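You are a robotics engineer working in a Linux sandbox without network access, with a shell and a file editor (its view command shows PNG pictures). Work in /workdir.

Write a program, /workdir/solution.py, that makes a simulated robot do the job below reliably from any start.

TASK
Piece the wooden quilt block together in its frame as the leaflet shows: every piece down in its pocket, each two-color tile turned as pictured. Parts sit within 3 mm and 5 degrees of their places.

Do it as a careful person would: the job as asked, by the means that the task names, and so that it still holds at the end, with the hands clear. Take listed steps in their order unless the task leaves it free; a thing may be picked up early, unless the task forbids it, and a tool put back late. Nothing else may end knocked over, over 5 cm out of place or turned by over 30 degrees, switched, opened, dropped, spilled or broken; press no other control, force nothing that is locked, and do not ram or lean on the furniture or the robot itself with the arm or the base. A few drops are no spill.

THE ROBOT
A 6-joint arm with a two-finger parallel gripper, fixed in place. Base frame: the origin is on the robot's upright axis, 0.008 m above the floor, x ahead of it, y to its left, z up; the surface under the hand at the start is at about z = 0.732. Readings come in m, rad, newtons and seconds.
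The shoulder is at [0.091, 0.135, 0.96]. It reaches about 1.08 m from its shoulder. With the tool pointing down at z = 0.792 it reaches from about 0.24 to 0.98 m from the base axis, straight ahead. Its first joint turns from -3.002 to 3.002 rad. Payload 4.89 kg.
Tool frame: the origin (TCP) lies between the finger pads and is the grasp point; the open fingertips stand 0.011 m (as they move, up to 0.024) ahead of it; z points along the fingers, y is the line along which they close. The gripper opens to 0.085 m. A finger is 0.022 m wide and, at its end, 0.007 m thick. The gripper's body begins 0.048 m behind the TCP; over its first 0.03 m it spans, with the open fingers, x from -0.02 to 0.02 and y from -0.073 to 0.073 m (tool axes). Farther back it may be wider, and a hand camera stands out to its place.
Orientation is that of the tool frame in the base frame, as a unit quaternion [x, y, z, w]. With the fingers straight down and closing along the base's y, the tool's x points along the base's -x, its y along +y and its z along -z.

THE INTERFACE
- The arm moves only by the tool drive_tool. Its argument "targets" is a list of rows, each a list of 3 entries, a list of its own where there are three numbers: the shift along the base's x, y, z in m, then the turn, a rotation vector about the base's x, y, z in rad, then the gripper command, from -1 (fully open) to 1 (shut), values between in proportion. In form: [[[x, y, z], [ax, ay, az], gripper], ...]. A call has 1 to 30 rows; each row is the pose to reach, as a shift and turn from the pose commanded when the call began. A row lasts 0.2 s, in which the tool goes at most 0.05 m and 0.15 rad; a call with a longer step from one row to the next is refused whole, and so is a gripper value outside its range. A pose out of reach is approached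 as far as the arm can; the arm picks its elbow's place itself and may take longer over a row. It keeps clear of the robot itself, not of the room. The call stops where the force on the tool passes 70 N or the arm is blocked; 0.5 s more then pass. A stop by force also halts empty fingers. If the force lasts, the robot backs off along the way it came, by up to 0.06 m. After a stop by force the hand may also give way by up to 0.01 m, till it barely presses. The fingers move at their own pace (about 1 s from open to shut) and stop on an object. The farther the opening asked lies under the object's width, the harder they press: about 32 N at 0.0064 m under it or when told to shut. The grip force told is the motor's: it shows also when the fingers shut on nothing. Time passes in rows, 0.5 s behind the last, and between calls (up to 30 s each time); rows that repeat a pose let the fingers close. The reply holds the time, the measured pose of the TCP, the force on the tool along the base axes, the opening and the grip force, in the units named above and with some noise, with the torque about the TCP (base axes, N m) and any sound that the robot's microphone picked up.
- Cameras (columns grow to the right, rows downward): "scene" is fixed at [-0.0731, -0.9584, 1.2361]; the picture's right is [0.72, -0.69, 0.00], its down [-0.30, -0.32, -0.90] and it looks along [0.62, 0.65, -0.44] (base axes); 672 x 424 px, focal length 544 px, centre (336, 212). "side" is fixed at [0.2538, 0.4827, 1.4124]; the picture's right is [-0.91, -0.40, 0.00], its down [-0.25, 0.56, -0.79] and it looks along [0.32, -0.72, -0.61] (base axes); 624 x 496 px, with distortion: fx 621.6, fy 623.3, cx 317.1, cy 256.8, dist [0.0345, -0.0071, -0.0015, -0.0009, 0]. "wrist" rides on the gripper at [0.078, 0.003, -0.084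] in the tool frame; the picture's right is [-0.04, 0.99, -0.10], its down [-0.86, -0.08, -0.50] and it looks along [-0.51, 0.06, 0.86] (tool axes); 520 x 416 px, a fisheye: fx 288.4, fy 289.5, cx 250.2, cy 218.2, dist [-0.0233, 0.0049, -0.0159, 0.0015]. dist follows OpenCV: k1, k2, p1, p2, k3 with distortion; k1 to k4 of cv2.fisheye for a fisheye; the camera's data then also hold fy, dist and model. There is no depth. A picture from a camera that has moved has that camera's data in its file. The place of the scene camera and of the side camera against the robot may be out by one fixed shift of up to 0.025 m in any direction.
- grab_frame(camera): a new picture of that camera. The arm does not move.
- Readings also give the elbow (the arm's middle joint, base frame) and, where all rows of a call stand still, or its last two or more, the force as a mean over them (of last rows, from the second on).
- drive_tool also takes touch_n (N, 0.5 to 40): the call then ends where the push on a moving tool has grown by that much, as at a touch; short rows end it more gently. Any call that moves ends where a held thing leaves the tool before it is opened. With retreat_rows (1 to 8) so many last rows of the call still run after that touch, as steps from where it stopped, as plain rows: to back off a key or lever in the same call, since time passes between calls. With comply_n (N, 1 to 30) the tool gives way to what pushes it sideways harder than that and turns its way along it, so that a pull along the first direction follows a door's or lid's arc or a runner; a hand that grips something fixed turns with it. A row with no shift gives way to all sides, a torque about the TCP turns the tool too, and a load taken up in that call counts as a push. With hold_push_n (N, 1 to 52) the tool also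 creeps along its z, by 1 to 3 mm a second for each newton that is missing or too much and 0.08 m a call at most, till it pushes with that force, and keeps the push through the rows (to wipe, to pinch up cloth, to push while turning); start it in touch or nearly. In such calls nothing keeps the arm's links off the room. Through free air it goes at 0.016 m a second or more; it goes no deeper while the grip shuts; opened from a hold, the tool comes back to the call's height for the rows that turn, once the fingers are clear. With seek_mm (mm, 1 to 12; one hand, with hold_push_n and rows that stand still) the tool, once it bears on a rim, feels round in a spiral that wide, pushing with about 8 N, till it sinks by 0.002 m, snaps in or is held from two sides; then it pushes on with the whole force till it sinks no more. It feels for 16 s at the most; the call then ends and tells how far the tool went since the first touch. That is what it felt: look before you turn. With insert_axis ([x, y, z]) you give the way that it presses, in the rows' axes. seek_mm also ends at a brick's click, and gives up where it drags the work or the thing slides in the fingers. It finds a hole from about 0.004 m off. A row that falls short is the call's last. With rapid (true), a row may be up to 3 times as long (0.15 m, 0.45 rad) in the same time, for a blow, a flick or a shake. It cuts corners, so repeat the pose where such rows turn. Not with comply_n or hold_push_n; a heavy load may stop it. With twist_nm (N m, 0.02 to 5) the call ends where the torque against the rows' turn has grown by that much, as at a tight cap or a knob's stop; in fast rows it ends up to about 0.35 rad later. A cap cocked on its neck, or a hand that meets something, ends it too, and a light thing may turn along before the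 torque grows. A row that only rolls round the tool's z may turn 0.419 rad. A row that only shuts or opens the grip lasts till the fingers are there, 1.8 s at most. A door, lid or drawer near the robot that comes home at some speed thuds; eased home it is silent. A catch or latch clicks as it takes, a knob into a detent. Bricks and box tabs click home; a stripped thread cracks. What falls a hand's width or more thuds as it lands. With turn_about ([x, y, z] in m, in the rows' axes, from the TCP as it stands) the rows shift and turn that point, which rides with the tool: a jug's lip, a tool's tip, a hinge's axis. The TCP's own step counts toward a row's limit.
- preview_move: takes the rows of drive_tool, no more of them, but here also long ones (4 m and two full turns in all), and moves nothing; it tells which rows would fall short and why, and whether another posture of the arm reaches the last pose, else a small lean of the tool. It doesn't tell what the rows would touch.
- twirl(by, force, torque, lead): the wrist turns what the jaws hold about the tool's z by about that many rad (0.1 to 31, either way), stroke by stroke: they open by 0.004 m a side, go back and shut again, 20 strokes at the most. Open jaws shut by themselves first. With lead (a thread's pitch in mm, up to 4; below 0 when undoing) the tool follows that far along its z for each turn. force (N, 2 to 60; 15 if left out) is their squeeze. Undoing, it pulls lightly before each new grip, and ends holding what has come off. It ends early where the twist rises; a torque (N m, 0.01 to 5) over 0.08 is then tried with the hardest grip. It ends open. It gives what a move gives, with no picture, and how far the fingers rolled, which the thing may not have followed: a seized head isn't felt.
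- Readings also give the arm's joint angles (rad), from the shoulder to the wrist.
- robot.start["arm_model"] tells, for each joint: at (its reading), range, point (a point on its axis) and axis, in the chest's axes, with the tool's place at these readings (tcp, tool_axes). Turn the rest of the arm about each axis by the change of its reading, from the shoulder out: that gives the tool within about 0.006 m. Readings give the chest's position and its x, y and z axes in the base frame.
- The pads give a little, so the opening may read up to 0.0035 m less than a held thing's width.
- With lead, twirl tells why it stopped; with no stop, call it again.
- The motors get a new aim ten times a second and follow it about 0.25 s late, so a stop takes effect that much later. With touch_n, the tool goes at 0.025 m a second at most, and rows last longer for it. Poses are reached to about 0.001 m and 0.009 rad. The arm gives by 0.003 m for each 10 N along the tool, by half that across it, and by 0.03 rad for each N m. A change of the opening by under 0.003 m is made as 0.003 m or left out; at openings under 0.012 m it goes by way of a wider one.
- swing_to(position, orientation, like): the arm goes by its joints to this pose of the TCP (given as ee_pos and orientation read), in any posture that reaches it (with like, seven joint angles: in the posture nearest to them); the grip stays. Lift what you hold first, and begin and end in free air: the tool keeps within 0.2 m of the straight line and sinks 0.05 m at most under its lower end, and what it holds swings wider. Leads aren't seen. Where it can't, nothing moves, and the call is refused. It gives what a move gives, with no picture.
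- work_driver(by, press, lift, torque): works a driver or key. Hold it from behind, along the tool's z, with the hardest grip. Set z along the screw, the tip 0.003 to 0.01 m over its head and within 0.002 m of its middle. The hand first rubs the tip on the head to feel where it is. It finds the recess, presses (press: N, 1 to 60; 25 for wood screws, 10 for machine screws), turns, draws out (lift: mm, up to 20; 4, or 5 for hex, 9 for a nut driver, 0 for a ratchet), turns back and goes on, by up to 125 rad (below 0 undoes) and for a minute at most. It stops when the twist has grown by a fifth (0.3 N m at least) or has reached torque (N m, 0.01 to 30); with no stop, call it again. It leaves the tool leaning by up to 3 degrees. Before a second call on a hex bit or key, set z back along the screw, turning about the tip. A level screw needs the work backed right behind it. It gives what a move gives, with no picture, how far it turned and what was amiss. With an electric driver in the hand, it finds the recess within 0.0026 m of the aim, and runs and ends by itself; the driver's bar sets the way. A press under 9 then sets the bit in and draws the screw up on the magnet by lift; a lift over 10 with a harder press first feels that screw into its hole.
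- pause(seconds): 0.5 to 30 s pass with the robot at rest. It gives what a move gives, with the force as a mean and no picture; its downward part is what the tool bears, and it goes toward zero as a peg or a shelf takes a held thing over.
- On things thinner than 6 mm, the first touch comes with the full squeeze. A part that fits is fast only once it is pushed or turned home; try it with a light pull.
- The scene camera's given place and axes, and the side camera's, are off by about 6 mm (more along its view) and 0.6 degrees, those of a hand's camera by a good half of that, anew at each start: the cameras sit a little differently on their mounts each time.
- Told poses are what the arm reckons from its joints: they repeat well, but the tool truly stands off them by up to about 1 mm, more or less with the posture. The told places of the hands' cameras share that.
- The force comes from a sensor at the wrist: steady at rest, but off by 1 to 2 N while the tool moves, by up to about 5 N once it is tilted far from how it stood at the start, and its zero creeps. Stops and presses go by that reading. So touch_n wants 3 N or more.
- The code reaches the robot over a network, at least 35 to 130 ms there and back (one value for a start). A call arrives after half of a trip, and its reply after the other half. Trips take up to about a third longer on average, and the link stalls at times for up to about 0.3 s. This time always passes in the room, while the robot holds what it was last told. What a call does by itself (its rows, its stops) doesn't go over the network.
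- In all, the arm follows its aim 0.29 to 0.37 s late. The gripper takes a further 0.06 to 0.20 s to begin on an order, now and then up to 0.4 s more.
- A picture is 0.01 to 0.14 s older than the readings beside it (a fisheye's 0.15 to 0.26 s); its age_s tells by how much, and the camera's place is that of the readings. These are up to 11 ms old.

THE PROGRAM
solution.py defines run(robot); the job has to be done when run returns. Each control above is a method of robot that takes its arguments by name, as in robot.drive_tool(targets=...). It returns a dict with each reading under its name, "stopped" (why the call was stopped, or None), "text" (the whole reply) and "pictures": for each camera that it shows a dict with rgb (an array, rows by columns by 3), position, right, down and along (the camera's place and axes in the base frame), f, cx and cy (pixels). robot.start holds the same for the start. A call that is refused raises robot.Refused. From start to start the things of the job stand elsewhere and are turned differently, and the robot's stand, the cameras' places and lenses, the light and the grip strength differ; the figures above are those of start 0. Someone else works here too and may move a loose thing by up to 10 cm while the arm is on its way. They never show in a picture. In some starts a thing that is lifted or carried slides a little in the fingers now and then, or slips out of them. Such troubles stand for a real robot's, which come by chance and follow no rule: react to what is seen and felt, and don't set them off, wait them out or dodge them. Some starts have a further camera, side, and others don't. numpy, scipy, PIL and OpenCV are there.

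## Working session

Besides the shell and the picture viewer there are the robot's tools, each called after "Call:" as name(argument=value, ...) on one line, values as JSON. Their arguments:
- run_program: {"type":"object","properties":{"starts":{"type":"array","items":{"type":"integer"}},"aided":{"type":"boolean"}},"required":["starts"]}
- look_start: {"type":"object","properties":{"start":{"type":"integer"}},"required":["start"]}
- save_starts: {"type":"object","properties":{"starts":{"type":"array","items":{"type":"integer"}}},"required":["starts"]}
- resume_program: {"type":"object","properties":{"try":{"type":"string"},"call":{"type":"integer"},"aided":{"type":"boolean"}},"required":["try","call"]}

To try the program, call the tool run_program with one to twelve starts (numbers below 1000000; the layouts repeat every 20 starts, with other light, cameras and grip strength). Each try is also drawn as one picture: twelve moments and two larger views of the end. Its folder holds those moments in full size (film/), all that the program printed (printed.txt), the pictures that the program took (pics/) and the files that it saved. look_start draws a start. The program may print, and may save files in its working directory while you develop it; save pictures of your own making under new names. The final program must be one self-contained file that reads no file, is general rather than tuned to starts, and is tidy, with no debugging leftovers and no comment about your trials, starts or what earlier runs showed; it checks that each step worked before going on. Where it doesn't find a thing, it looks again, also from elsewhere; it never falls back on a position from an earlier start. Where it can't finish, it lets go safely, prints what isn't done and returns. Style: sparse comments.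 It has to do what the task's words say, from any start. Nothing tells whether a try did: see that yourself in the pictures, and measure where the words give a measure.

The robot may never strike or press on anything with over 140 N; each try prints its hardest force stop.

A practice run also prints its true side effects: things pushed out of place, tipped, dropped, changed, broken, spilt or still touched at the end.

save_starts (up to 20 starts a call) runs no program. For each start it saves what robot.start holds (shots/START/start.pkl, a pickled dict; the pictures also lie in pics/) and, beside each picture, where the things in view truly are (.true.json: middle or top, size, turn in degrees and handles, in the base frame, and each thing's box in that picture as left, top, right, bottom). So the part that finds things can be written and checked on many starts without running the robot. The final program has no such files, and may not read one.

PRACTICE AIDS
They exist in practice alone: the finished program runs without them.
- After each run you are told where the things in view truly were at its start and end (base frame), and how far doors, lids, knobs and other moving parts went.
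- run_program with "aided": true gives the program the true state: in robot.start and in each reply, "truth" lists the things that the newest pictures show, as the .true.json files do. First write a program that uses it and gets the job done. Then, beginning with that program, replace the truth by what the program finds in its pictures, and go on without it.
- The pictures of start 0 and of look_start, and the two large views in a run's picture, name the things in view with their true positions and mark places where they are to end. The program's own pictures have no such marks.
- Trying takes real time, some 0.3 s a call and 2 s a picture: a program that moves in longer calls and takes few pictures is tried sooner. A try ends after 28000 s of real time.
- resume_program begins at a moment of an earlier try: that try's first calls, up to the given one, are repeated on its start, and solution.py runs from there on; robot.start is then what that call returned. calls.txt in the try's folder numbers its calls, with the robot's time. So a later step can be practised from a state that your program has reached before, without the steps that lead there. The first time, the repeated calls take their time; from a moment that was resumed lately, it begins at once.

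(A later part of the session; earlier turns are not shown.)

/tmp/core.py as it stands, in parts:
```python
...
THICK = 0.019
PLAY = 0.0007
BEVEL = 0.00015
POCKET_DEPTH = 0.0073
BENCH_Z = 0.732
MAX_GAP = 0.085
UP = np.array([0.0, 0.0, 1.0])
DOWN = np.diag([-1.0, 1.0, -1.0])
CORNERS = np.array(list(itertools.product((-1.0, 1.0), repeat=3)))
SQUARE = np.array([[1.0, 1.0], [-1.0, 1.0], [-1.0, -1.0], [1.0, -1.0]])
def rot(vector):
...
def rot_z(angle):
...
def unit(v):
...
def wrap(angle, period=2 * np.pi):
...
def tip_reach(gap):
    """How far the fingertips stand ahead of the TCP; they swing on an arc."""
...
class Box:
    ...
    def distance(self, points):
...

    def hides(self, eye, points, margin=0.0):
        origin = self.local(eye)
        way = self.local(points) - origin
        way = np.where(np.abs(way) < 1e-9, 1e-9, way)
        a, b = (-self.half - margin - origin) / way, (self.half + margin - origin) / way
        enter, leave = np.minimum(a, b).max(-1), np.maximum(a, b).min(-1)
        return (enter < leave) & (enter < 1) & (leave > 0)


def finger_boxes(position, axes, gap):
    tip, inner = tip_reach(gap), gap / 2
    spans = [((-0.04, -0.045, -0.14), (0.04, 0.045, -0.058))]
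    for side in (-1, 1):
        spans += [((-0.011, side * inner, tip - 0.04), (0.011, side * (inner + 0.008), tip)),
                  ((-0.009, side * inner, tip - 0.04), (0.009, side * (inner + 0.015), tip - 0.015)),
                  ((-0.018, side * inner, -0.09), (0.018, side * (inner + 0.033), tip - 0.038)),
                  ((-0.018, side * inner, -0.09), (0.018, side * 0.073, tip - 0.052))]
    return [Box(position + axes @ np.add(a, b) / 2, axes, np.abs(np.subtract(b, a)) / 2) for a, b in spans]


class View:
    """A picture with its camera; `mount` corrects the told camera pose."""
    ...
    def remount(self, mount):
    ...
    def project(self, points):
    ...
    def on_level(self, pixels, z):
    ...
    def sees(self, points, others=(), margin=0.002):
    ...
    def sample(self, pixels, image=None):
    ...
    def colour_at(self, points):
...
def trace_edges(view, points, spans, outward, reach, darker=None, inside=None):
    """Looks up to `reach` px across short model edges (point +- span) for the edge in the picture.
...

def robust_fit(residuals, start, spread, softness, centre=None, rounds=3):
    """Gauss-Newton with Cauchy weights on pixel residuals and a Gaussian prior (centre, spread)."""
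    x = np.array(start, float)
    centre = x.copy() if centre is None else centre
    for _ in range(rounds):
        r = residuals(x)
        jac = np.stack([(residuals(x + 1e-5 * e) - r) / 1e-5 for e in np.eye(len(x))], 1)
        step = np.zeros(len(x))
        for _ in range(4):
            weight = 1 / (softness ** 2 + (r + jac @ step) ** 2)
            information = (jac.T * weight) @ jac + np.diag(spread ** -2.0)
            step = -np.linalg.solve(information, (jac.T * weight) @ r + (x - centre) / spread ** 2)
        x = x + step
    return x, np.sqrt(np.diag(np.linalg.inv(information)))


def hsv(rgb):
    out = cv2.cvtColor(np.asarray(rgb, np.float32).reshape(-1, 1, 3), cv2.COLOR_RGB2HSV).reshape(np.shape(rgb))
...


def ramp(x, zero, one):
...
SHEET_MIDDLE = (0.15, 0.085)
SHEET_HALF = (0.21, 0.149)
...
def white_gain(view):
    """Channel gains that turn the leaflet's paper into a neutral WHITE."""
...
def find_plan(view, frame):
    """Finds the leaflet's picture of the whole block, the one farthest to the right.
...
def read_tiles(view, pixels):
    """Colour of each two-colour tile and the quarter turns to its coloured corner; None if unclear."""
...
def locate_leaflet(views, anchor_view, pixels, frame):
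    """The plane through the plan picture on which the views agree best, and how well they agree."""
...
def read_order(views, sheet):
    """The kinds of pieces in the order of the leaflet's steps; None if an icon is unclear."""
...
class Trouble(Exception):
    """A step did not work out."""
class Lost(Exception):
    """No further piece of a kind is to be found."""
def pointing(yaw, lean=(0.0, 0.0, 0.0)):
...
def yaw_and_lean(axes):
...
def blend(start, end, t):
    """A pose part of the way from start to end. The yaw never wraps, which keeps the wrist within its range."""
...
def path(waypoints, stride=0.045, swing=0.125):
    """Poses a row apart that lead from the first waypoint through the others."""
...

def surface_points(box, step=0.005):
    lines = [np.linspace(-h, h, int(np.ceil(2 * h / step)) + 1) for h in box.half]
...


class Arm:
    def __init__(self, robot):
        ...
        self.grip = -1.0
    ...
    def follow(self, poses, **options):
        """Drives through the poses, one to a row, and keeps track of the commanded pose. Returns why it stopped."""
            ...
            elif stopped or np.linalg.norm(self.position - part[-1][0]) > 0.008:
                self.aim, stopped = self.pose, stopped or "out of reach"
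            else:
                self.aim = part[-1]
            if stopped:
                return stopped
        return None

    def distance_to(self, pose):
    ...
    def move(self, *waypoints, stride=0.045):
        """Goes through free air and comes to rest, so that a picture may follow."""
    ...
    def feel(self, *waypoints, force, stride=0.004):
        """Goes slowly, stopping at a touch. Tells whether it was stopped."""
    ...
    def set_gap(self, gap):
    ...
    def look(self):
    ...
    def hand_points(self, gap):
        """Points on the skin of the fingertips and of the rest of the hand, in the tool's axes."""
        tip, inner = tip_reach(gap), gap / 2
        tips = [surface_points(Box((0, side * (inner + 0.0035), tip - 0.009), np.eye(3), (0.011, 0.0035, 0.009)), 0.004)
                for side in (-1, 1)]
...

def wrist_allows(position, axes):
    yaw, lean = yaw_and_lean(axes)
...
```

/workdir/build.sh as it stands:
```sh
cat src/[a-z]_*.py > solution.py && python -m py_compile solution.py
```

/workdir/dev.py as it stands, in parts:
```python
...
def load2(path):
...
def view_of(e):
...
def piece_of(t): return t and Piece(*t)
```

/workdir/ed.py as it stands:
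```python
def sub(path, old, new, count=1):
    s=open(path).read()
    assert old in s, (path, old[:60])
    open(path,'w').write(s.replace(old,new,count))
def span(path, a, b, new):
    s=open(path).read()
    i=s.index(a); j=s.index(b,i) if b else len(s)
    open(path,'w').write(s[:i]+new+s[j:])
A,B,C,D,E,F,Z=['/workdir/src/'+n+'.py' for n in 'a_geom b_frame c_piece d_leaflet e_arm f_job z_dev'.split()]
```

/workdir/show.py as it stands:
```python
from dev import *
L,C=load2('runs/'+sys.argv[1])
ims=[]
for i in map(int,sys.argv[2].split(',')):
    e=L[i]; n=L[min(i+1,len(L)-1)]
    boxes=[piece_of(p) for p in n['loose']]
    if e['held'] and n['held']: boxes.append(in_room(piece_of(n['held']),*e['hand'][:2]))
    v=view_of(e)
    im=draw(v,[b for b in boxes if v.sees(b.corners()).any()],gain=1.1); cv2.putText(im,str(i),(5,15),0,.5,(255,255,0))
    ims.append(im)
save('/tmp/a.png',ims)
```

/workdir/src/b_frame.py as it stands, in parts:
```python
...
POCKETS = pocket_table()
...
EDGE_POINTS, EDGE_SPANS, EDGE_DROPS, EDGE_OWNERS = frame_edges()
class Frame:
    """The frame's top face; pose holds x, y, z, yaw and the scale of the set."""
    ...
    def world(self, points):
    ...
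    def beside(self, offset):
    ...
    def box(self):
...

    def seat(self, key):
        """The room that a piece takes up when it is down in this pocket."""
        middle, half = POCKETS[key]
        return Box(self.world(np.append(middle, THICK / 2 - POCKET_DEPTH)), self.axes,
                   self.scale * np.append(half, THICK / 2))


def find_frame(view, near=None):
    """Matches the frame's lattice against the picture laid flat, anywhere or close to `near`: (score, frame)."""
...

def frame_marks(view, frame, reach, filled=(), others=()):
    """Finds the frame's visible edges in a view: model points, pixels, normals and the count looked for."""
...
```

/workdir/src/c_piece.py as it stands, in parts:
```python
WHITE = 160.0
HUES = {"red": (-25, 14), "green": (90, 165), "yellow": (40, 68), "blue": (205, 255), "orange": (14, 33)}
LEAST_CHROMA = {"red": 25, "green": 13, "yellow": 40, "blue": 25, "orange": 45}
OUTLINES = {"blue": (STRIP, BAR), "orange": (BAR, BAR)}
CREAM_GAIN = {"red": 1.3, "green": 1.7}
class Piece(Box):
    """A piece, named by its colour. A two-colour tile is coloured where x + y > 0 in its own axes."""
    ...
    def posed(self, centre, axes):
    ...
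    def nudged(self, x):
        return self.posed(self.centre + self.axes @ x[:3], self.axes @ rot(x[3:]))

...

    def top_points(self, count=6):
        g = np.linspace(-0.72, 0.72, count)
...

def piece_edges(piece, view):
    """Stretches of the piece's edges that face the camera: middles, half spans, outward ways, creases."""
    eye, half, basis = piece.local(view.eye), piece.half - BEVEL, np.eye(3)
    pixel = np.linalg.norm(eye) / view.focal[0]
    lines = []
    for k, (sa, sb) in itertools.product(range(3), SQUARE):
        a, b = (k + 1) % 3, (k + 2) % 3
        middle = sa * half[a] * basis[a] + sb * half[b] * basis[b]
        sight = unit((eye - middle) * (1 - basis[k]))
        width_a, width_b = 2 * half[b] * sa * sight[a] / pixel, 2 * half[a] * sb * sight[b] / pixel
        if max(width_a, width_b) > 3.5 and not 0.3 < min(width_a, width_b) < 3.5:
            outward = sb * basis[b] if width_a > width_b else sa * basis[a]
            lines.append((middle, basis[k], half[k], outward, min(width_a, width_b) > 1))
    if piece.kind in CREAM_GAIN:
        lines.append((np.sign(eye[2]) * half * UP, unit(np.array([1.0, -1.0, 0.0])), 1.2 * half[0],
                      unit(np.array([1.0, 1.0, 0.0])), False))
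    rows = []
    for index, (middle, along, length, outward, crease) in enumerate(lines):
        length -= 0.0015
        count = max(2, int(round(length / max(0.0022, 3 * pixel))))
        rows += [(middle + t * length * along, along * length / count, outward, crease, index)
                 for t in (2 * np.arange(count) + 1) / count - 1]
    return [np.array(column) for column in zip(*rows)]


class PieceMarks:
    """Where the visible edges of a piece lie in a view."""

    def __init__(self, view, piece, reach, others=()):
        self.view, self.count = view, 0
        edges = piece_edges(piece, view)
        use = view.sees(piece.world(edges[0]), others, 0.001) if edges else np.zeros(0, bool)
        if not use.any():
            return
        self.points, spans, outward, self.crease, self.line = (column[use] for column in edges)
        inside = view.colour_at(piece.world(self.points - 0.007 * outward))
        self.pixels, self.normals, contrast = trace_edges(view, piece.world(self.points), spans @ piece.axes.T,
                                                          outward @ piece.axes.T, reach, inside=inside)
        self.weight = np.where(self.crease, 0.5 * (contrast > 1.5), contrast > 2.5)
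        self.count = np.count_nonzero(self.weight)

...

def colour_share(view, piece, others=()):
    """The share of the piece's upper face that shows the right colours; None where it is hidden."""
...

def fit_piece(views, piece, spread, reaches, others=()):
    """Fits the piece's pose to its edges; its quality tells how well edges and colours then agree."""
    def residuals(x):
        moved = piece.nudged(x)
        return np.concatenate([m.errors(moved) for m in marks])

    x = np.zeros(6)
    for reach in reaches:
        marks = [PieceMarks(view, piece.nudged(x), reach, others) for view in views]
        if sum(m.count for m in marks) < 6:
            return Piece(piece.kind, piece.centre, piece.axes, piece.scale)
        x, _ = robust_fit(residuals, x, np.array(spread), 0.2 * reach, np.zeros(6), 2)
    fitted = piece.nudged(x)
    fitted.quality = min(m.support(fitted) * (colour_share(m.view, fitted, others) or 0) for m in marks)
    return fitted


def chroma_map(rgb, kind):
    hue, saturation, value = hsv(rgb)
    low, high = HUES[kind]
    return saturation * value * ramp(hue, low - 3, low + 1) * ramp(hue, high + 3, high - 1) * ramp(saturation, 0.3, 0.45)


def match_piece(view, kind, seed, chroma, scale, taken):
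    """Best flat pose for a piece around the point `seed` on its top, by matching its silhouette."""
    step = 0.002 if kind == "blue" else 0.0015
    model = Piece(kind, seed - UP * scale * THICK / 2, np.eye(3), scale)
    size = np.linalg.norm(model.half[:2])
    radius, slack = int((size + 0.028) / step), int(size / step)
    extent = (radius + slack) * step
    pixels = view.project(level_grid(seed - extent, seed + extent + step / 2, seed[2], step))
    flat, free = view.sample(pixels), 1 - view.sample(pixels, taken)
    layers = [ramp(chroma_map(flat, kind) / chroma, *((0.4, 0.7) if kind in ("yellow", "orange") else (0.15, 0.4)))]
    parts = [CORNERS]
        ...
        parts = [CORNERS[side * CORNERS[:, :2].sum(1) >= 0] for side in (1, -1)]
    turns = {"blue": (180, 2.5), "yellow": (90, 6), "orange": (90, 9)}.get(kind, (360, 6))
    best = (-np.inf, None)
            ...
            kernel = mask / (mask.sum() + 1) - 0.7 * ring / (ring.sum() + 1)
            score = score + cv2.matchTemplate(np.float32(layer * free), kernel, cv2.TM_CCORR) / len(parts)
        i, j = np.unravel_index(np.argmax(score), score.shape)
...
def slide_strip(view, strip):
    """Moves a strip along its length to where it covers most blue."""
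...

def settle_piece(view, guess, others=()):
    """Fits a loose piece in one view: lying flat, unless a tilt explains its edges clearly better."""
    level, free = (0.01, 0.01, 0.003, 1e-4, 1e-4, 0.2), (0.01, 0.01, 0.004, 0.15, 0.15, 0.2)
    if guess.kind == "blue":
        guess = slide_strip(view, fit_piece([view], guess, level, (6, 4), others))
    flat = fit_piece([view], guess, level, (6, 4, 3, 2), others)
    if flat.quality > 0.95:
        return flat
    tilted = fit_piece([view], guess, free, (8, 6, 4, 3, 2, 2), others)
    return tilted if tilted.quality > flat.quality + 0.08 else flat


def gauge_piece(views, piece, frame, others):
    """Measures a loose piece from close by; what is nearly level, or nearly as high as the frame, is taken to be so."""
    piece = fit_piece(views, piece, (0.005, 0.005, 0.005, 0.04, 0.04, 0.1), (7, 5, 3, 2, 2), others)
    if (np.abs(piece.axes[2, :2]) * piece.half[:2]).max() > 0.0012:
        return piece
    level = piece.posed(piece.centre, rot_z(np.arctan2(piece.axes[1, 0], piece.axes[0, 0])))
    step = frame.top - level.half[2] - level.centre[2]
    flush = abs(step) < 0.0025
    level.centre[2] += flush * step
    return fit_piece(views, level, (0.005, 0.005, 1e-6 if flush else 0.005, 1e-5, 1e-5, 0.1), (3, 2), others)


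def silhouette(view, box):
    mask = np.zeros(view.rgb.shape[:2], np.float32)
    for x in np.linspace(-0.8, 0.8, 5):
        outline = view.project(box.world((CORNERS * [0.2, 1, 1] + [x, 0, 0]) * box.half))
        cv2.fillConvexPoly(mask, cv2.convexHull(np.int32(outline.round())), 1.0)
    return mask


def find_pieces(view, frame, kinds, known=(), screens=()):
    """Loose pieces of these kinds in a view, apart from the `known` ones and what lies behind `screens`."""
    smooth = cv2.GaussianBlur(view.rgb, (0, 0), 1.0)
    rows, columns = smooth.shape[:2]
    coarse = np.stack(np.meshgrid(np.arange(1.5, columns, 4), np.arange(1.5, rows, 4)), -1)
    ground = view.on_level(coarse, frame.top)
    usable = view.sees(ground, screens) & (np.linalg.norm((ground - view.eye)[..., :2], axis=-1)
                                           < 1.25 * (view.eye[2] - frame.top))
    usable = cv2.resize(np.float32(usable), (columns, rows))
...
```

View /tmp/a.png

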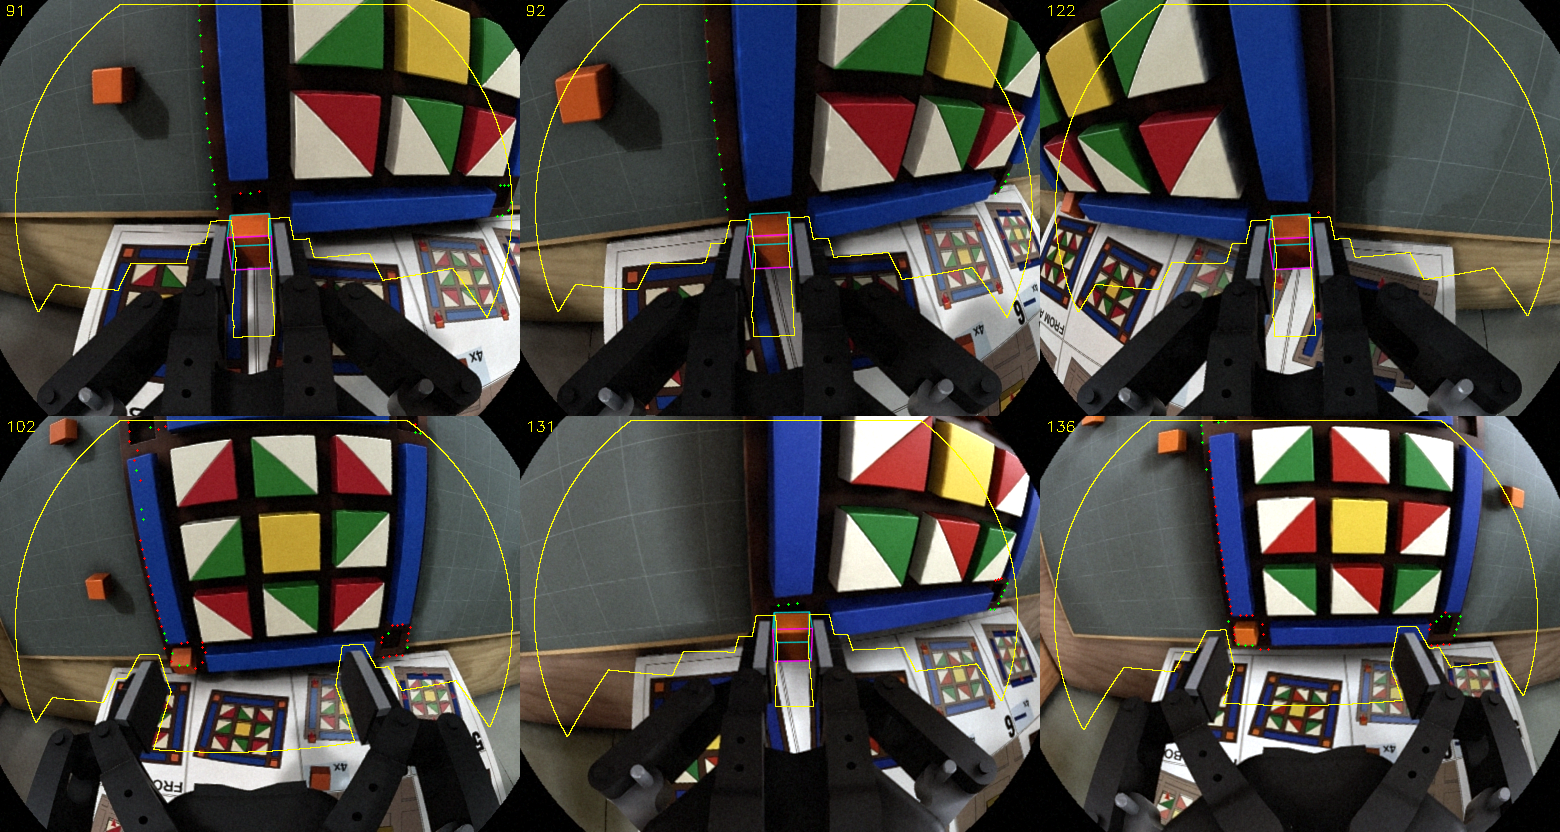

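```bash
cd /workdir && python show.py 006_start1 61,68,75,78,121,123; awk '$3>="v120" && $3<="v124" && length($3)==4' runs/006_start1/notes.txt | cut -c1-150;  python - <<'E'
from dev import *
L,C=load2('runs/006_start1')
for i in (61,75,78):
    e=L[i]
    print(i,[(t['centre'],t['yaw'],t['tilt']) for t in e['truth'] if 'strip' in t['name']], [(p[1].round(3).tolist(),round(p[4],2)) for p in L[i+1]['loose'] if p[0]=='blue'])
L,C=load2('runs/006_start7')
print([(t['centre'],t['yaw'],t['tilt']) for t in L[36]['truth'] if 'green' in t['name']])
E
```

```text
 684 c378 v120 pick orange [ 0.385 -0.345  0.741] 1.00 [0.67 0.25 2.71] 0.94
 688 c381 v121   exact [-0.72 -0.26  1.95] z -4.17 tilt 0.00 0.88 yaw 23.53 risk 0.00 room 7.00
 693 c383 v121   gap 19.20 19.34 off [ 0.115 -0.558  0.411] [ 0.  -0.3 -0.1]
 693 c383 v121 place (2, -2) 0 0.00 -2.34
 697 c385 v122   held [ 7.31 -0.15  9.86] 7.20 0.73 steady [ 0.568 -0.283] 0.38
 697 c385 v122   SLID
 697 c385 v122   frame [  5.44  -0.51   0.06 -11.42] 0.74
 701 c387 v123   held [-7.22  0.03 -8.06] -17.49 0.70 steady [-0.333 -0.209] 0.12
 701 c387 v123   SLID
 701 c387 v123 TROUBLE the frame is not where it was
 707 c391 v124 refind False 0.84 [ 0.585 -0.166  0.759 -0.041  0.967]
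 707 c391 v124 place (2, -2) 0 0.00 -2.36
61 [([0.491, -0.441, 0.751], 98.0, 0), ([0.572, -0.329, 0.758], 152.0, 46), ([0.609, -0.45, 0.751], 91.0, 0)] [([0.611, -0.452, 0.747], np.float64(1.0)), ([0.652, -0.456, 0.748], np.float64(0.99)), ([0.491, -0.441, 0.749], np.float64(0.98))]
75 [([0.491, -0.441, 0.751], 98.0, 0), ([0.574, -0.328, 0.758], 153.0, 38), ([0.609, -0.45, 0.751], 91.0, 0)] [([0.574, -0.328, 0.755], np.float64(1.0)), ([0.61, -0.447, 0.749], np.float64(1.0)), ([0.652, -0.456, 0.748], np.float64(0.99)), ([0.491, -0.442, 0.748], np.float64(0.93))]
78 [([0.491, -0.441, 0.751], 98.0, 0), ([0.581, -0.268, 0.762], 177.0, 0), ([0.609, -0.45, 0.751], 91.0, 0)] [([0.654, -0.458, 0.746], np.float64(1.0)), ([0.582, -0.267, 0.759], np.float64(1.0)), ([0.611, -0.451, 0.748], np.float64(1.0)), ([0.491, -0.442, 0.749], np.float64(0.98))]
[([0.572, -0.19, 0.77], 87.0, 0), ([0.626, -0.251, 0.77], 177.0, 0), ([0.688, -0.197, 0.77], -93.0, 0), ([0.634, -0.136, 0.77], -3.0, 0)]
```

View /tmp/a.png

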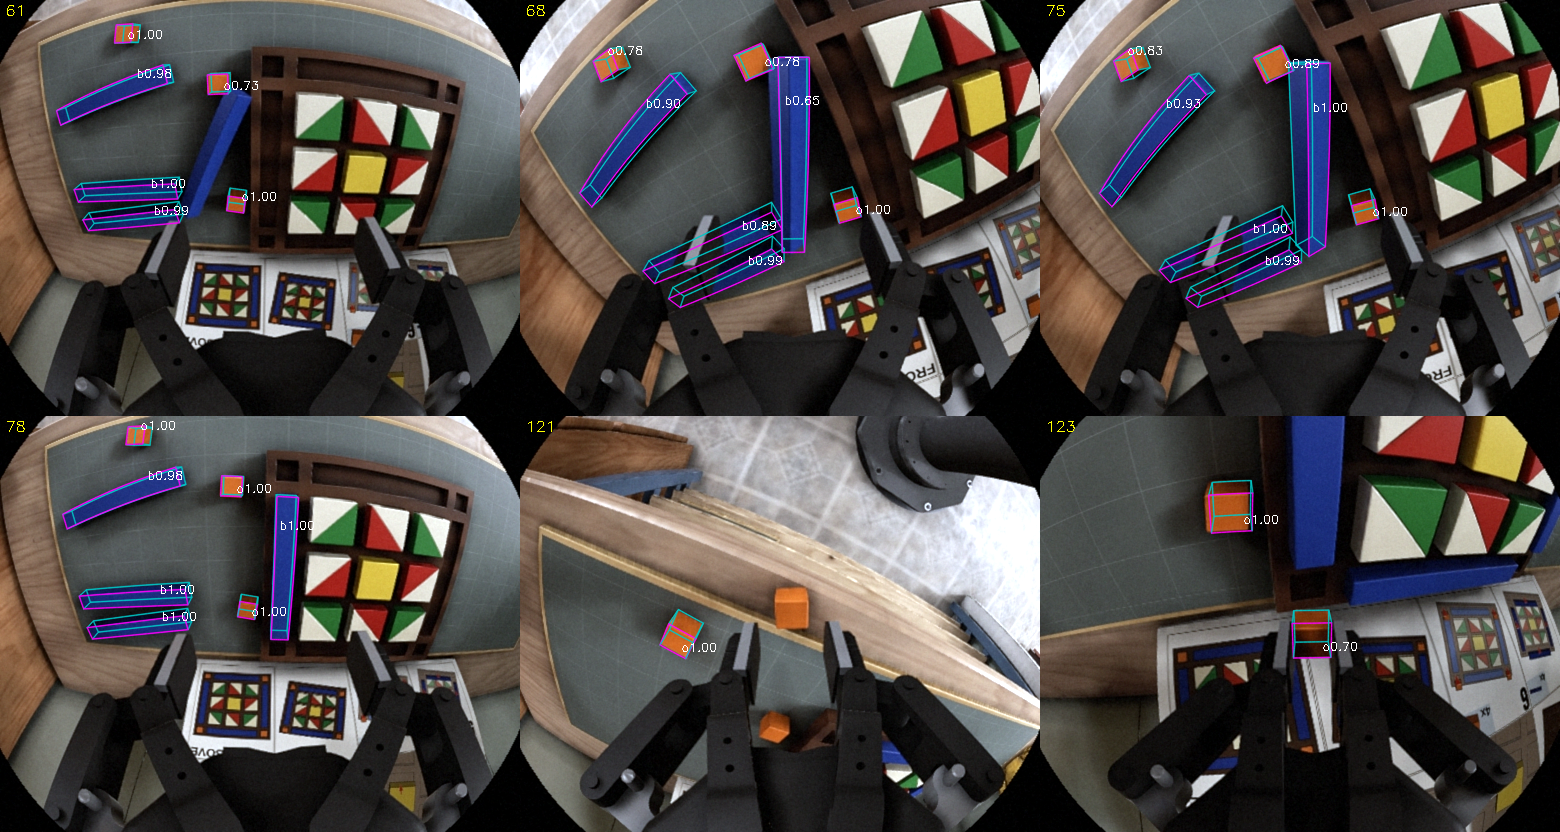

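```bash
cd /workdir && cp -r src /tmp/src_006 && python - <<'E'
from ed import *
sub(A,'BEVEL = 0.00015','BEVEL = 0.0006')
sub(A,'spans = [((-0.04, -0.045, -0.14), (0.04, 0.045, -0.058))]','spans = [((-0.035, -0.045, -0.14), (0.035, 0.045, -0.061))]')
span(A,'def robust_fit(','def hsv(','''def robust_fit(residuals, start, centre, spread, softness, worth=1.0, rounds=2):
    """Gauss-Newton with Cauchy weights on pixel residuals and a Gaussian prior (centre, spread)."""
    x, spread = np.array(start, float), np.array(spread)
    for _ in range(rounds):
        r = residuals(x)
        jac = np.stack([(residuals(x + 1e-5 * e) - r) / 1e-5 for e in np.eye(len(x))], 1)
        step = np.zeros(len(x))
        for _ in range(4):
            weighted = jac.T * worth / (softness ** 2 + (r + jac @ step) ** 2)
            step = -np.linalg.solve(weighted @ jac + np.diag(spread ** -2.0), weighted @ r + (x - centre) / spread ** 2)
        x = x + step
    return x


''')
sub(A,'''    def hides(self, eye, points, margin=0.0):
        origin = self.local(eye)
        way = self.local(points) - origin
        way = np.where(np.abs(way) < 1e-9, 1e-9, way)
        a, b = (-self.half - margin - origin) / way, (self.half + margin - origin) / way
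        enter, leave = np.minimum(a, b).max(-1), np.maximum(a, b).min(-1)
        return (enter < leave) & (enter < 1) & (leave > 0)
''','''    def summit(self):
        return self.centre[2] + np.abs(self.axes[2]) @ self.half

    def skin(self, step=0.005):
        lines = [np.linspace(-h, h, int(np.ceil(2 * h / step)) + 1) for h in self.half]
        points = np.stack(np.meshgrid(*lines), -1).reshape(-1, 3)
        return self.world(points[(np.abs(points) > self.half - 1e-9).any(1)])

    def hides(self, eye, points, margin=0.0):
        origin = self.local(eye)
        way = self.local(points) - origin
        way = np.where(np.abs(way) < 1e-9, 1e-9, way)
        a, b = (-self.half - margin - origin) / way, (self.half + margin - origin) / way
        enter, leave = np.minimum(a, b).max(-1), np.maximum(a, b).min(-1)
        return (enter < leave) & (enter < 1) & (leave > 0)
''')
E
git init -q . 2>/dev/null; mv src/b_frame.py /tmp/b.py; mv src/c_piece.py src/b_piece.py; mv /tmp/b.py src/c_frame.py; sed -i "s/a_geom b_frame c_piece/a_geom c_frame b_piece/" ed.py
python - <<'E'
from ed import *
# ---------------- pieces
sub(C,'WHITE = 160.0','\n\nWHITE = 160.0')
sub(C,'self.axes @ rot(x[3:]))','self.axes @ rot(x[3:6]))')
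sub(C,'''    def top_points(self''','''    def upright(self):
        """The same piece with its z through the uppermost face, where its faces look alike."""
        ways = {"blue": (1, 2), "orange": (0, 1, 2)}.get(self.kind, (2,))
        k = max(ways, key=lambda way: abs(self.axes[2, way]))
        turn = np.cross(UP, np.sign(self.axes[2, k]) * np.eye(3)[k]) * np.pi / 2
        if k == 2 and self.axes[2, 2] < 0:
            turn = np.pi * unit(np.array([1.0, self.kind != "blue", 0.0]))
        return self.posed(self.centre, self.axes @ rot(turn))

    def top_points(self''')
span(C,'def piece_edges(','def colour_share(','''def piece_edges(piece, view):
    """Stretches of the piece's edges that face the camera: middles, half spans, outward ways, creases, lines."""
    eye, half, basis = piece.local(view.eye), piece.half, np.eye(3)
    pixel = np.linalg.norm(eye) / view.focal[0]
    lines = []
    for k, (sa, sb) in itertools.product(range(3), SQUARE):
        a, b = sa * basis[(k + 1) % 3], sb * basis[(k + 2) % 3]
        sight = unit((eye - (a + b) * half) * (1 - basis[k]))
        width_a, width_b = 2 * abs(half @ b) * (a @ sight) / pixel, 2 * abs(half @ a) * (b @ sight) / pixel
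        if max(width_a, width_b) > 3.5 and not 0.3 < min(width_a, width_b) < 3.5:
            crease = min(width_a, width_b) > 1
            bulge = unit(a + b if crease else a + b - sight * ((a + b) @ sight))
            lines.append(((a + b) * (half - BEVEL) + BEVEL * bulge, basis[k], half[k], b if width_a > width_b else a, crease))
    if piece.kind in CREAM_GAIN:
        lines.append((np.sign(eye[2]) * half * UP, unit(np.array([1.0, -1.0, 0.0])), 1.2 * half[0],
                      unit(np.array([1.0, 1.0, 0.0])), False))
    rows = []
    for index, (middle, along, length, outward, crease) in enumerate(lines):
        length -= 0.0015
        count = max(2, int(round(length / max(0.0022, 3 * pixel))))
        rows += [(middle + t * length * along, along * length / count, outward, crease, index)
                 for t in (2 * np.arange(count) + 1) / count - 1]
    return [np.array(column) for column in zip(*rows)]


class PieceMarks:
    """Where the visible edges of a piece lie in a view."""

    def __init__(self, view, piece, reach, others=()):
        self.view, self.count = view, 0
        edges = piece_edges(piece, view)
        use = view.sees(piece.world(edges[0]), others, 0.001) if edges else np.zeros(0, bool)
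        if not use.any():
            return
        self.points, spans, outward, self.crease, self.line = (column[use] for column in edges)
        inside = view.colour_at(piece.world(self.points - 0.007 * outward))
        self.pixels, self.normals, contrast = trace_edges(view, piece.world(self.points), spans @ piece.axes.T,
                                                          outward @ piece.axes.T, reach, inside=inside)
        self.found = contrast > np.where(self.crease, 1.5, 2.5)
        self.outline = ~self.crease & (np.abs(outward).max(1) > 0.9)
        # The marks along one edge share their errors, so together they count for little more than one.
        self.worth = self.found * np.where(self.crease, 0.25, 1.0) / np.bincount(self.line)[self.line] ** 0.7
        self.count = self.found.sum()

    def errors(self, piece, bloom=0.0):
        """Pixels by which the model lies outside the marks; `bloom` is how much the picture swells outlines."""
        return ((self.view.project(piece.world(self.points)) - self.pixels) * self.normals).sum(-1) + bloom * self.outline

    def support(self, piece, bloom):
        """How much of each outline edge lies in place and parts two clearly different colours, on average."""
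        if self.crease.all():
            return 0.0
        inner, outer = (self.view.sample(self.pixels + shift * self.normals) for shift in (-2.5, 2.5))
        step = np.linalg.norm(inner - outer, axis=-1) / (np.linalg.norm(inner, axis=-1) + 10)
        tolerance = max(1.0, 0.0007 * self.view.focal[0] / np.linalg.norm(piece.centre - self.view.eye))
        good = self.found * (np.abs(self.errors(piece, bloom)) < tolerance) * ramp(step, 0.12, 0.27)
        return np.mean([good[self.line == k].mean() for k in np.unique(self.line[~self.crease])])


''')
span(C,'def fit_piece(','def chroma_map(','''def fit_piece(views, piece, spread, reaches, others=()):
    """Fits the piece's pose to its edges; its quality tells how well edges and colours then agree."""
    def residuals(x):
        moved = piece.nudged(x)
        return np.concatenate([m.errors(moved, x[6]) for m in marks])

    x = np.zeros(7)
    for reach in reaches:
        marks = [PieceMarks(view, piece.nudged(x), reach, others) for view in views]
        if min(m.count for m in marks) < 5:
            return Piece(piece.kind, piece.centre, piece.axes, piece.scale)
        x = robust_fit(residuals, x, np.zeros(7), (*spread, 0.4), 0.2 * reach, np.concatenate([m.worth for m in marks]))
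    fitted = piece.nudged(x)
    fitted.quality = min(m.support(fitted, x[6]) * (colour_share(m.view, fitted, others) or 0) for m in marks)
    return fitted


def fit_tumbled(views, guess, others):
    """Fits a piece that may lean any way, starting from many tilts."""
    if guess.kind == "blue":
        tilts = [(roll, pitch, 0) for roll in (0, 0.4, -0.4, 0.78) for pitch in (0, 0.15, -0.15)]
    else:
        tilts = [(size * np.cos(way), size * np.sin(way), 0) for size in (0.35, 0.7, 1.2)[:2 + (guess.kind != "orange")]
                 for way in np.arange(8) * np.pi / 4]
    spread = (0.008, 0.008, 0.008, 0.2, 0.2, 0.2)
    rough = [fit_piece(views, guess.posed(guess.centre, guess.axes @ rot(tilt)).upright(), spread, (9, 6, 4), others)
             for tilt in tilts]
    fits = [fit_piece(views, piece.upright(), spread, (4, 3, 2, 2), others)
            for piece in sorted(rough, key=lambda p: -p.quality)[:4]]
    return max(fits, key=lambda p: p.quality - 0.05 * p.tilt()).upright()


''')
sub(C,'''def match_piece(view, kind, seed, chroma, scale, taken):
    """Best flat pose for a piece around the point `seed` on its top, by matching its silhouette."""''','''def paint(view, pieces):
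    """Where the view should show each colour, going by these pieces: masks by colour."""
    names = [*HUES, "cream"]
    labels = np.full(view.rgb.shape[:2], len(names), np.uint8)
    for piece in sorted(pieces, key=lambda p: -np.linalg.norm(p.centre - view.eye)):
        parts = [(piece.kind, CORNERS * [0.2, 1, 1] + [x, 0, 0]) for x in np.linspace(-0.8, 0.8, 5)]
        if piece.kind in CREAM_GAIN:
            parts = [(name, CORNERS[side * CORNERS[:, :2].sum(1) >= 0]) for name, side in ((piece.kind, 1), ("cream", -1))]
            parts += [(name, corners[corners[:, 2] > 0]) for name, corners in parts]
        for name, corners in parts:
            outline = np.int32(view.project(piece.world(corners * piece.half)).round())
            cv2.fillConvexPoly(labels, cv2.convexHull(outline), names.index(name))
    return {name: np.float32(labels == k) for k, name in enumerate(names)}


def match_piece(view, kind, seed, chroma, scale, explained):
    """Best flat pose for a piece around the point `seed` on its top, by matching its silhouette."""''')
sub(C,'''    flat, free = view.sample(pixels), 1 - view.sample(pixels, taken)
''','''    flat = view.sample(pixels)
''')
sub(C,'''    turns = {"blue": (180, 2.5)''','''    layers = [np.float32(layer * (1 - 0.6 * view.sample(pixels, explained[name])))
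              for layer, name in zip(layers, (kind, "cream"))]
    turns = {"blue": (180, 2.5)''')
sub(C,'np.float32(layer * free)','layer')
span(C,'def settle_piece(',None,'''def settle_piece(view, guess, others=()):
    """Fits a loose piece in one view: lying flat, unless a tilt explains its edges clearly better."""
    level, free = (0.01, 0.01, 0.004, 1e-4, 1e-4, 0.2), (0.01, 0.01, 0.005, 0.15, 0.15, 0.2)
    if guess.kind == "blue":
        guess = slide_strip(view, fit_piece([view], guess, level, (6, 4), others))
    flat = fit_piece([view], guess, level, (6, 4, 3, 2), others)
    if flat.quality > 0.95:
        return flat
    tilted = fit_piece([view], guess, free, (8, 6, 4, 3, 2, 2), others)
    return tilted if tilted.quality > flat.quality + 0.08 else flat


def gauge_piece(views, piece, frame, others):
    """Measures a loose piece from two sides; what is nearly level, or nearly as high as the frame, is taken to be so."""
    sight = unit(piece.centre - views[0].eye)
    best = None
    for deeper in (0, -0.007, 0.007, -0.015, 0.015):
        fit = fit_piece(views, piece.posed(piece.centre + deeper * sight, piece.axes),
                        (0.005, 0.005, 0.006, 0.1, 0.1, 0.1), (7, 5, 3, 2, 2), others)
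        best = fit if best is None or fit.quality > best.quality + 0.03 else best
        if best.quality > 0.88:
            break
    else:
        fit = fit_tumbled(views, best, others)
        best = fit if fit.quality > best.quality + 0.1 else best
    if (np.abs(best.axes[2, :2]) * best.half[:2]).max() > 0.0012:
        return best.upright()
    level = best.posed(best.centre, rot_z(np.arctan2(best.axes[1, 0], best.axes[0, 0])))
    step = frame.top - level.summit()
    flush = abs(step) < 0.0025
    note('  gauge', 1000 * step, np.degrees(best.tilt()), best.quality)
    level.centre[2] += flush * step
    return fit_piece(views, level, (0.005, 0.005, 1e-6 if flush else 0.005, 1e-5, 1e-5, 0.1), (3, 2), others)


def find_pieces(view, frame, kinds, known=(), screens=(), thorough=False):
    """Loose pieces of these kinds in a view, apart from the `known` ones and what lies behind `screens`."""
    smooth = cv2.GaussianBlur(view.rgb, (0, 0), 1.0)
    rows, columns = smooth.shape[:2]
    coarse = np.stack(np.meshgrid(np.arange(1.5, columns, 4), np.arange(1.5, rows, 4)), -1)
    ground, height = view.on_level(coarse, frame.top), view.eye[2] - frame.top
    usable = view.sees(ground, screens) & (np.linalg.norm((ground - view.eye)[..., :2], axis=-1) < 1.25 * height)
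    usable = cv2.resize(np.float32(usable), (columns, rows))
    found, fringe = [], np.ones((5, 5))
    explained = paint(view, known)
    for kind in kinds:
        core = int(view.focal[0] * (0.016 if kind == "yellow" else 0.007) / height)
        chroma = chroma_map(smooth, kind) * usable * (1 - cv2.dilate(explained[kind], fringe))
        seeds = cv2.erode(chroma, cv2.getStructuringElement(cv2.MORPH_ELLIPSE, (core | 1,) * 2))
        searches = 3 * thorough
        for _ in range(12):
            _, strength, _, pixel = cv2.minMaxLoc(seeds)
            if strength < LEAST_CHROMA[kind]:
                break
            cv2.circle(seeds, pixel, 2 * core, 0.0, -1)
            beneath = view.on_level(pixel, frame.top + THICK) - THICK * UP
            stacked = any(box.distance(beneath) < 0.012 for box in [frame.box(), *known])
            matches = [match_piece(view, kind, view.on_level(pixel, frame.top + lift), strength, frame.scale, explained)
                       for lift in ((0, 0.016, 0.03) if stacked else (0,))]
            fits = [settle_piece(view, guess, known) for score, guess in matches if score > (0.3 if thorough else 0.4)]
            piece = max(fits, key=lambda p: p.quality - 2 * p.centre[2], default=None)
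            if piece and piece.quality < 0.85 and searches:
                searches -= 1
                tumbled = fit_tumbled([view], matches[len(matches) // 2][1], known)
                piece = tumbled if tumbled.quality > max(piece.quality + 0.1, 0.7) else piece
            if (piece and piece.quality > 0.5 and -0.03 < piece.centre[2] - frame.top < 0.04
                    and all(other.distance(piece.centre) > 0.002 for other in [*known, *found])):
                piece.quality *= view.sees(piece.corners(), screens).mean() ** 0.5
                found.append(piece)
                explained = paint(view, [*known, *found])
                seeds *= 1 - cv2.dilate(explained[kind], fringe)
    return found
''')

# ---------------- frame
sub(B,'''    def seat(self, key):
        """The room that a piece takes up when it is down in this pocket."""
        middle, half = POCKETS[key]
        return Box(self.world(np.append(middle, THICK / 2 - POCKET_DEPTH)), self.axes,
                   self.scale * np.append(half, THICK / 2))
''','''    def seat(self, key, kind, turns):
        """A piece of this kind as it lies down in the pocket."""
        centre = self.world(np.append(POCKETS[key][0], THICK / 2 - POCKET_DEPTH))
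        return Piece(kind, centre, self.axes @ rot_z(turns * np.pi / 2), self.scale)
''')
span(B,'def frame_marks(',None,'''class FrameMarks:
    """Where the visible edges of the frame, and of the pieces in it, lie in a view."""

    def __init__(self, view, frame, reach, filled=(), others=()):
        seats = [frame.seat(key, *filled[key]) for key in filled]
        points, drops = frame.world(EDGE_POINTS), EDGE_DROPS @ frame.axes.T
        inner = np.array([key is not None for key in EDGE_OWNERS])
        use = np.array([key not in filled for key in EDGE_OWNERS]) & ((unit(view.eye - points) * drops).sum(-1) < -0.01)
        use[use] = view.sees(points[use], [*seats, *others])
        self.view, self.sought = view, use.sum()
        parts = [(np.zeros((0, 3)), np.zeros((0, 2)), np.zeros((0, 2)))]
        if use.any():
            spans = frame.scale * EDGE_SPANS[use] @ frame.axes.T
            pixels, normals, contrast = trace_edges(view, points[use], spans, drops[use], reach, darker=inner[use])
            parts.append([column[contrast > 1] for column in (EDGE_POINTS[use], pixels, normals)])
        for seat in seats:
            marks = PieceMarks(view, seat, reach + 1, [box for box in [*seats, *others, frame.box()]
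                                                       if box is not seat and box.distance(seat.centre) < 0.1])
            if marks.count:
                # Pieces have play in their pockets; short normals make their errors count for less.
                local = (seat.world(marks.points) - frame.centre) @ frame.axes / frame.scale
                parts.append([column[marks.found & ~marks.crease] for column in (local, marks.pixels, 0.4 * marks.normals)])
                self.sought += np.sum(~marks.crease)
        self.points, self.pixels, self.normals = (np.concatenate(column) for column in zip(*parts))

    def errors(self, frame):
        return ((self.view.project(frame.world(self.points)) - self.pixels) * self.normals).sum(-1)

    def share(self, frame):
        return np.sum(np.abs(self.errors(frame)) < 0.8) / max(self.sought, 1)


def fit_frame(view, frame, spread, reaches, filled=(), others=()):
    """Refines the frame in one view. Returns it with the share of its edges that were found in place."""
    prior = frame.pose
    for reach in reaches:
        marks = FrameMarks(view, frame, reach, filled, others)
        if len(marks.points) < 8:
            return frame, 0.0
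        frame = Frame(robust_fit(lambda x: marks.errors(Frame(x)), frame.pose, prior, spread, 0.2 * reach))
    return frame, marks.share(frame)


def calibrate(views, frame):
    """Fits the frame and the hand camera's mount to views from several sides: (frame, mount, shares in place)."""
    def residuals(x):
        for view in views:
            view.remount(x[5:11])
        return np.concatenate([m.errors(Frame(x[:5])) for m in marks]) + x[11]

    marks = []
    for view in views:
        alone, _ = fit_frame(view, find_frame(view, frame)[1], (0.02, 0.02, 0.02, 0.1, 1e-4), (6, 4, 3))
        marks.append(FrameMarks(view, alone, 3))
    x = prior = np.concatenate([frame.pose, np.zeros(7)])
    spread = np.array([0.05, 0.05, 0.05, 0.2, 0.2] + [0.001] * 3 + [0.002] * 3 + [0.5])
    for softness in (8, 2):
        x = robust_fit(residuals, x, prior, 4 * spread, softness, rounds=3)
    for reach in (3, 2, 2):
        marks = [FrameMarks(view, Frame(x[:5]), reach) for view in views]
        x = robust_fit(residuals, x, prior, spread, 0.2 * reach)
    residuals(x)
    frame = Frame(x[:5])
    return frame, x[5:11], [m.share(frame) for m in marks]


''')

# ---------------- arm
span(E,'def surface_points(','class Arm:','')
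sub(E,'''surface_points(Box((0, side * (inner + 0.0035), tip - 0.009), np.eye(3), (0.011, 0.0035, 0.009)), 0.004)''','''Box((0, side * (inner + 0.0035), tip - 0.009), np.eye(3), (0.011, 0.0035, 0.009)).skin(0.004)''')
sub(E,'''        if stopped:
            raise Trouble(f"a move ended early ({stopped})")
        self.aim = blend(self.aim, self.pose, 0.15)''','''        if stopped:
            raise Trouble("the piece slipped out of the fingers" if "left the tool" in stopped else f"a move {stopped}")
        self.aim = blend(self.aim, self.pose, 0.15 if self.distance_to(self.aim) < 0.002 else 1.0)''')
sub(E,'stopped or "out of reach"','stopped or "fell short"')
span(E,'def wrist_allows(',None,'''def within_reach(position, axes):
    """Whether the elbow and the last joint can give this pose, with the elbow up."""
    yaw, lean = yaw_and_lean(axes)
    wrist = position - 0.242 * axes[:, 2] - (0.06, 0.0, 0.96)
    first_joint = np.arctan2(wrist[1], wrist[0]) - np.arcsin(min(0.134 / np.hypot(*wrist[:2]), 1))
    across = rot_z(first_joint)[:, 1]
    stretch = np.linalg.norm(wrist - 0.134 * across + 0.1 * unit(np.cross(across, axes[:, 2])))
    return 0.16 < stretch < 0.8 and abs(yaw) < 2.4 and abs(yaw - first_joint) < 2.8 and np.linalg.norm(lean) < 0.85


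''')
E
cat > src/f_job.py <<'E'
TRAVEL = 0.075
CARRY = 0.06
GRIP_DEPTH = 0.0102
SYMMETRY = {"yellow": (0, 1, 2, 3), "orange": (0, 1, 2, 3), "blue": (0, 2), "red": (0,), "green": (0,)}
NAMES = {"yellow": "yellow tile", "red": "red tile", "green": "green tile", "blue": "strip", "orange": "corner block"}


def note(*a):
    pass


class Grasp:
    """A way to take a piece: the tool's pose, the opening to come down with, and the piece in the tool's axes."""

    def __init__(self, piece, turns, offset, pitch, spare):
        self.axes = piece.axes @ rot_z(turns * np.pi / 2) @ DOWN
        self.width = 2 * piece.half[1 - turns % 2]
        self.opening = self.width + 2 * spare
        tips = piece.world(UP * (piece.half[2] - GRIP_DEPTH * piece.scale + 0.0013 * bool(pitch))) + offset * self.axes[:, 0]
        self.axes = self.axes @ rot([0, pitch, 0])
        self.position = tips - tip_reach(self.width) * self.axes[:, 2]
        self.held = in_hand(piece, self.position, self.axes)
        self.risk = abs(offset) / piece.half[0] * (1 if piece.kind == "blue" else 3) + 2.5 * abs(pitch)
        self.cost = 0.0

    def back(self, distance):
        return self.position - distance * self.axes[:, 2], self.axes

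    def unlike(self, other):
        return np.linalg.norm(self.position - other.position) + 0.04 * np.linalg.norm(self.axes - other.axes)


def in_hand(piece, position, axes):
    return piece.posed((piece.centre - position) @ axes, axes.T @ piece.axes)


def in_room(held, position, axes):
    return held.posed(position + axes @ held.centre, axes @ held.axes)


def between_pads(held):
    """The piece as the closing fingers leave it: centred, with two faces flat on the pads."""
    k = np.argmax(np.abs(held.axes[1]))
    turn = np.cross(held.axes[:, k] * np.sign(held.axes[1, k]), [0, 1, 0])
    return held.posed(held.centre * [1, 0, 1], rot(turn) @ held.axes)


def swing_of(held):
    return np.arctan2(-held.axes[0, 2], -held.axes[2, 2])


def pose_for(held, centre, axes):
    """The tool's pose that brings the held piece to this one."""
    tool = axes @ held.axes.T
    return centre - tool @ held.centre, tool


class Job:
    def __init__(self, robot):
        self.robot = robot
        self.arm = Arm(robot)
        self.frame = self.leaflet = self.held = self.gripped = self.bounds = None
        self.plan, self.filled, self.order = {}, {}, []
        self.loose, self.failures = [], []

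    # Getting to know the scene

    def locate_frame(self):
        height = max(self.arm.position[2], BENCH_Z + 0.27)
        fixed = [name for name in self.robot.start["pictures"] if name != "wrist"]
        guesses = sorted((find_frame(View(self.robot.start["pictures"][name])) for name in fixed), key=lambda g: -g[0])
        spots = [frame.centre[:2] - (0.1, 0) for score, frame in guesses if score > 0.7]
        for x, y in spots + [(0.42, y) for y in (0.0, -0.3, 0.25)]:
            self.arm.move((np.array([np.clip(x, 0.36, 0.56), np.clip(y, -0.4, 0.3), height]), DOWN))
            view = self.arm.look()
            score, frame = find_frame(view)
            frame, share = fit_frame(view, find_frame(view, frame)[1], (0.02, 0.02, 1e-4, 0.1, 0.1), (5, 3, 2))
            note('frame', score, share, frame.pose)
            if score > 1.2 and share > 0.6:
                self.frame = frame
                return view
        raise Trouble("the frame is not to be seen")

    def look_from(self, offset, yaw=0.0, lean=(0.0, 0.0, 0.0)):
        self.travel(self.frame.beside(offset), self.frame.axes @ pointing(yaw, lean))
        return self.arm.look()

    def calibrate_camera(self, overview):
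        views = [overview, self.look_from((-0.04, 0, 0.13))]
        self.frame = calibrate(views, self.frame)[0]
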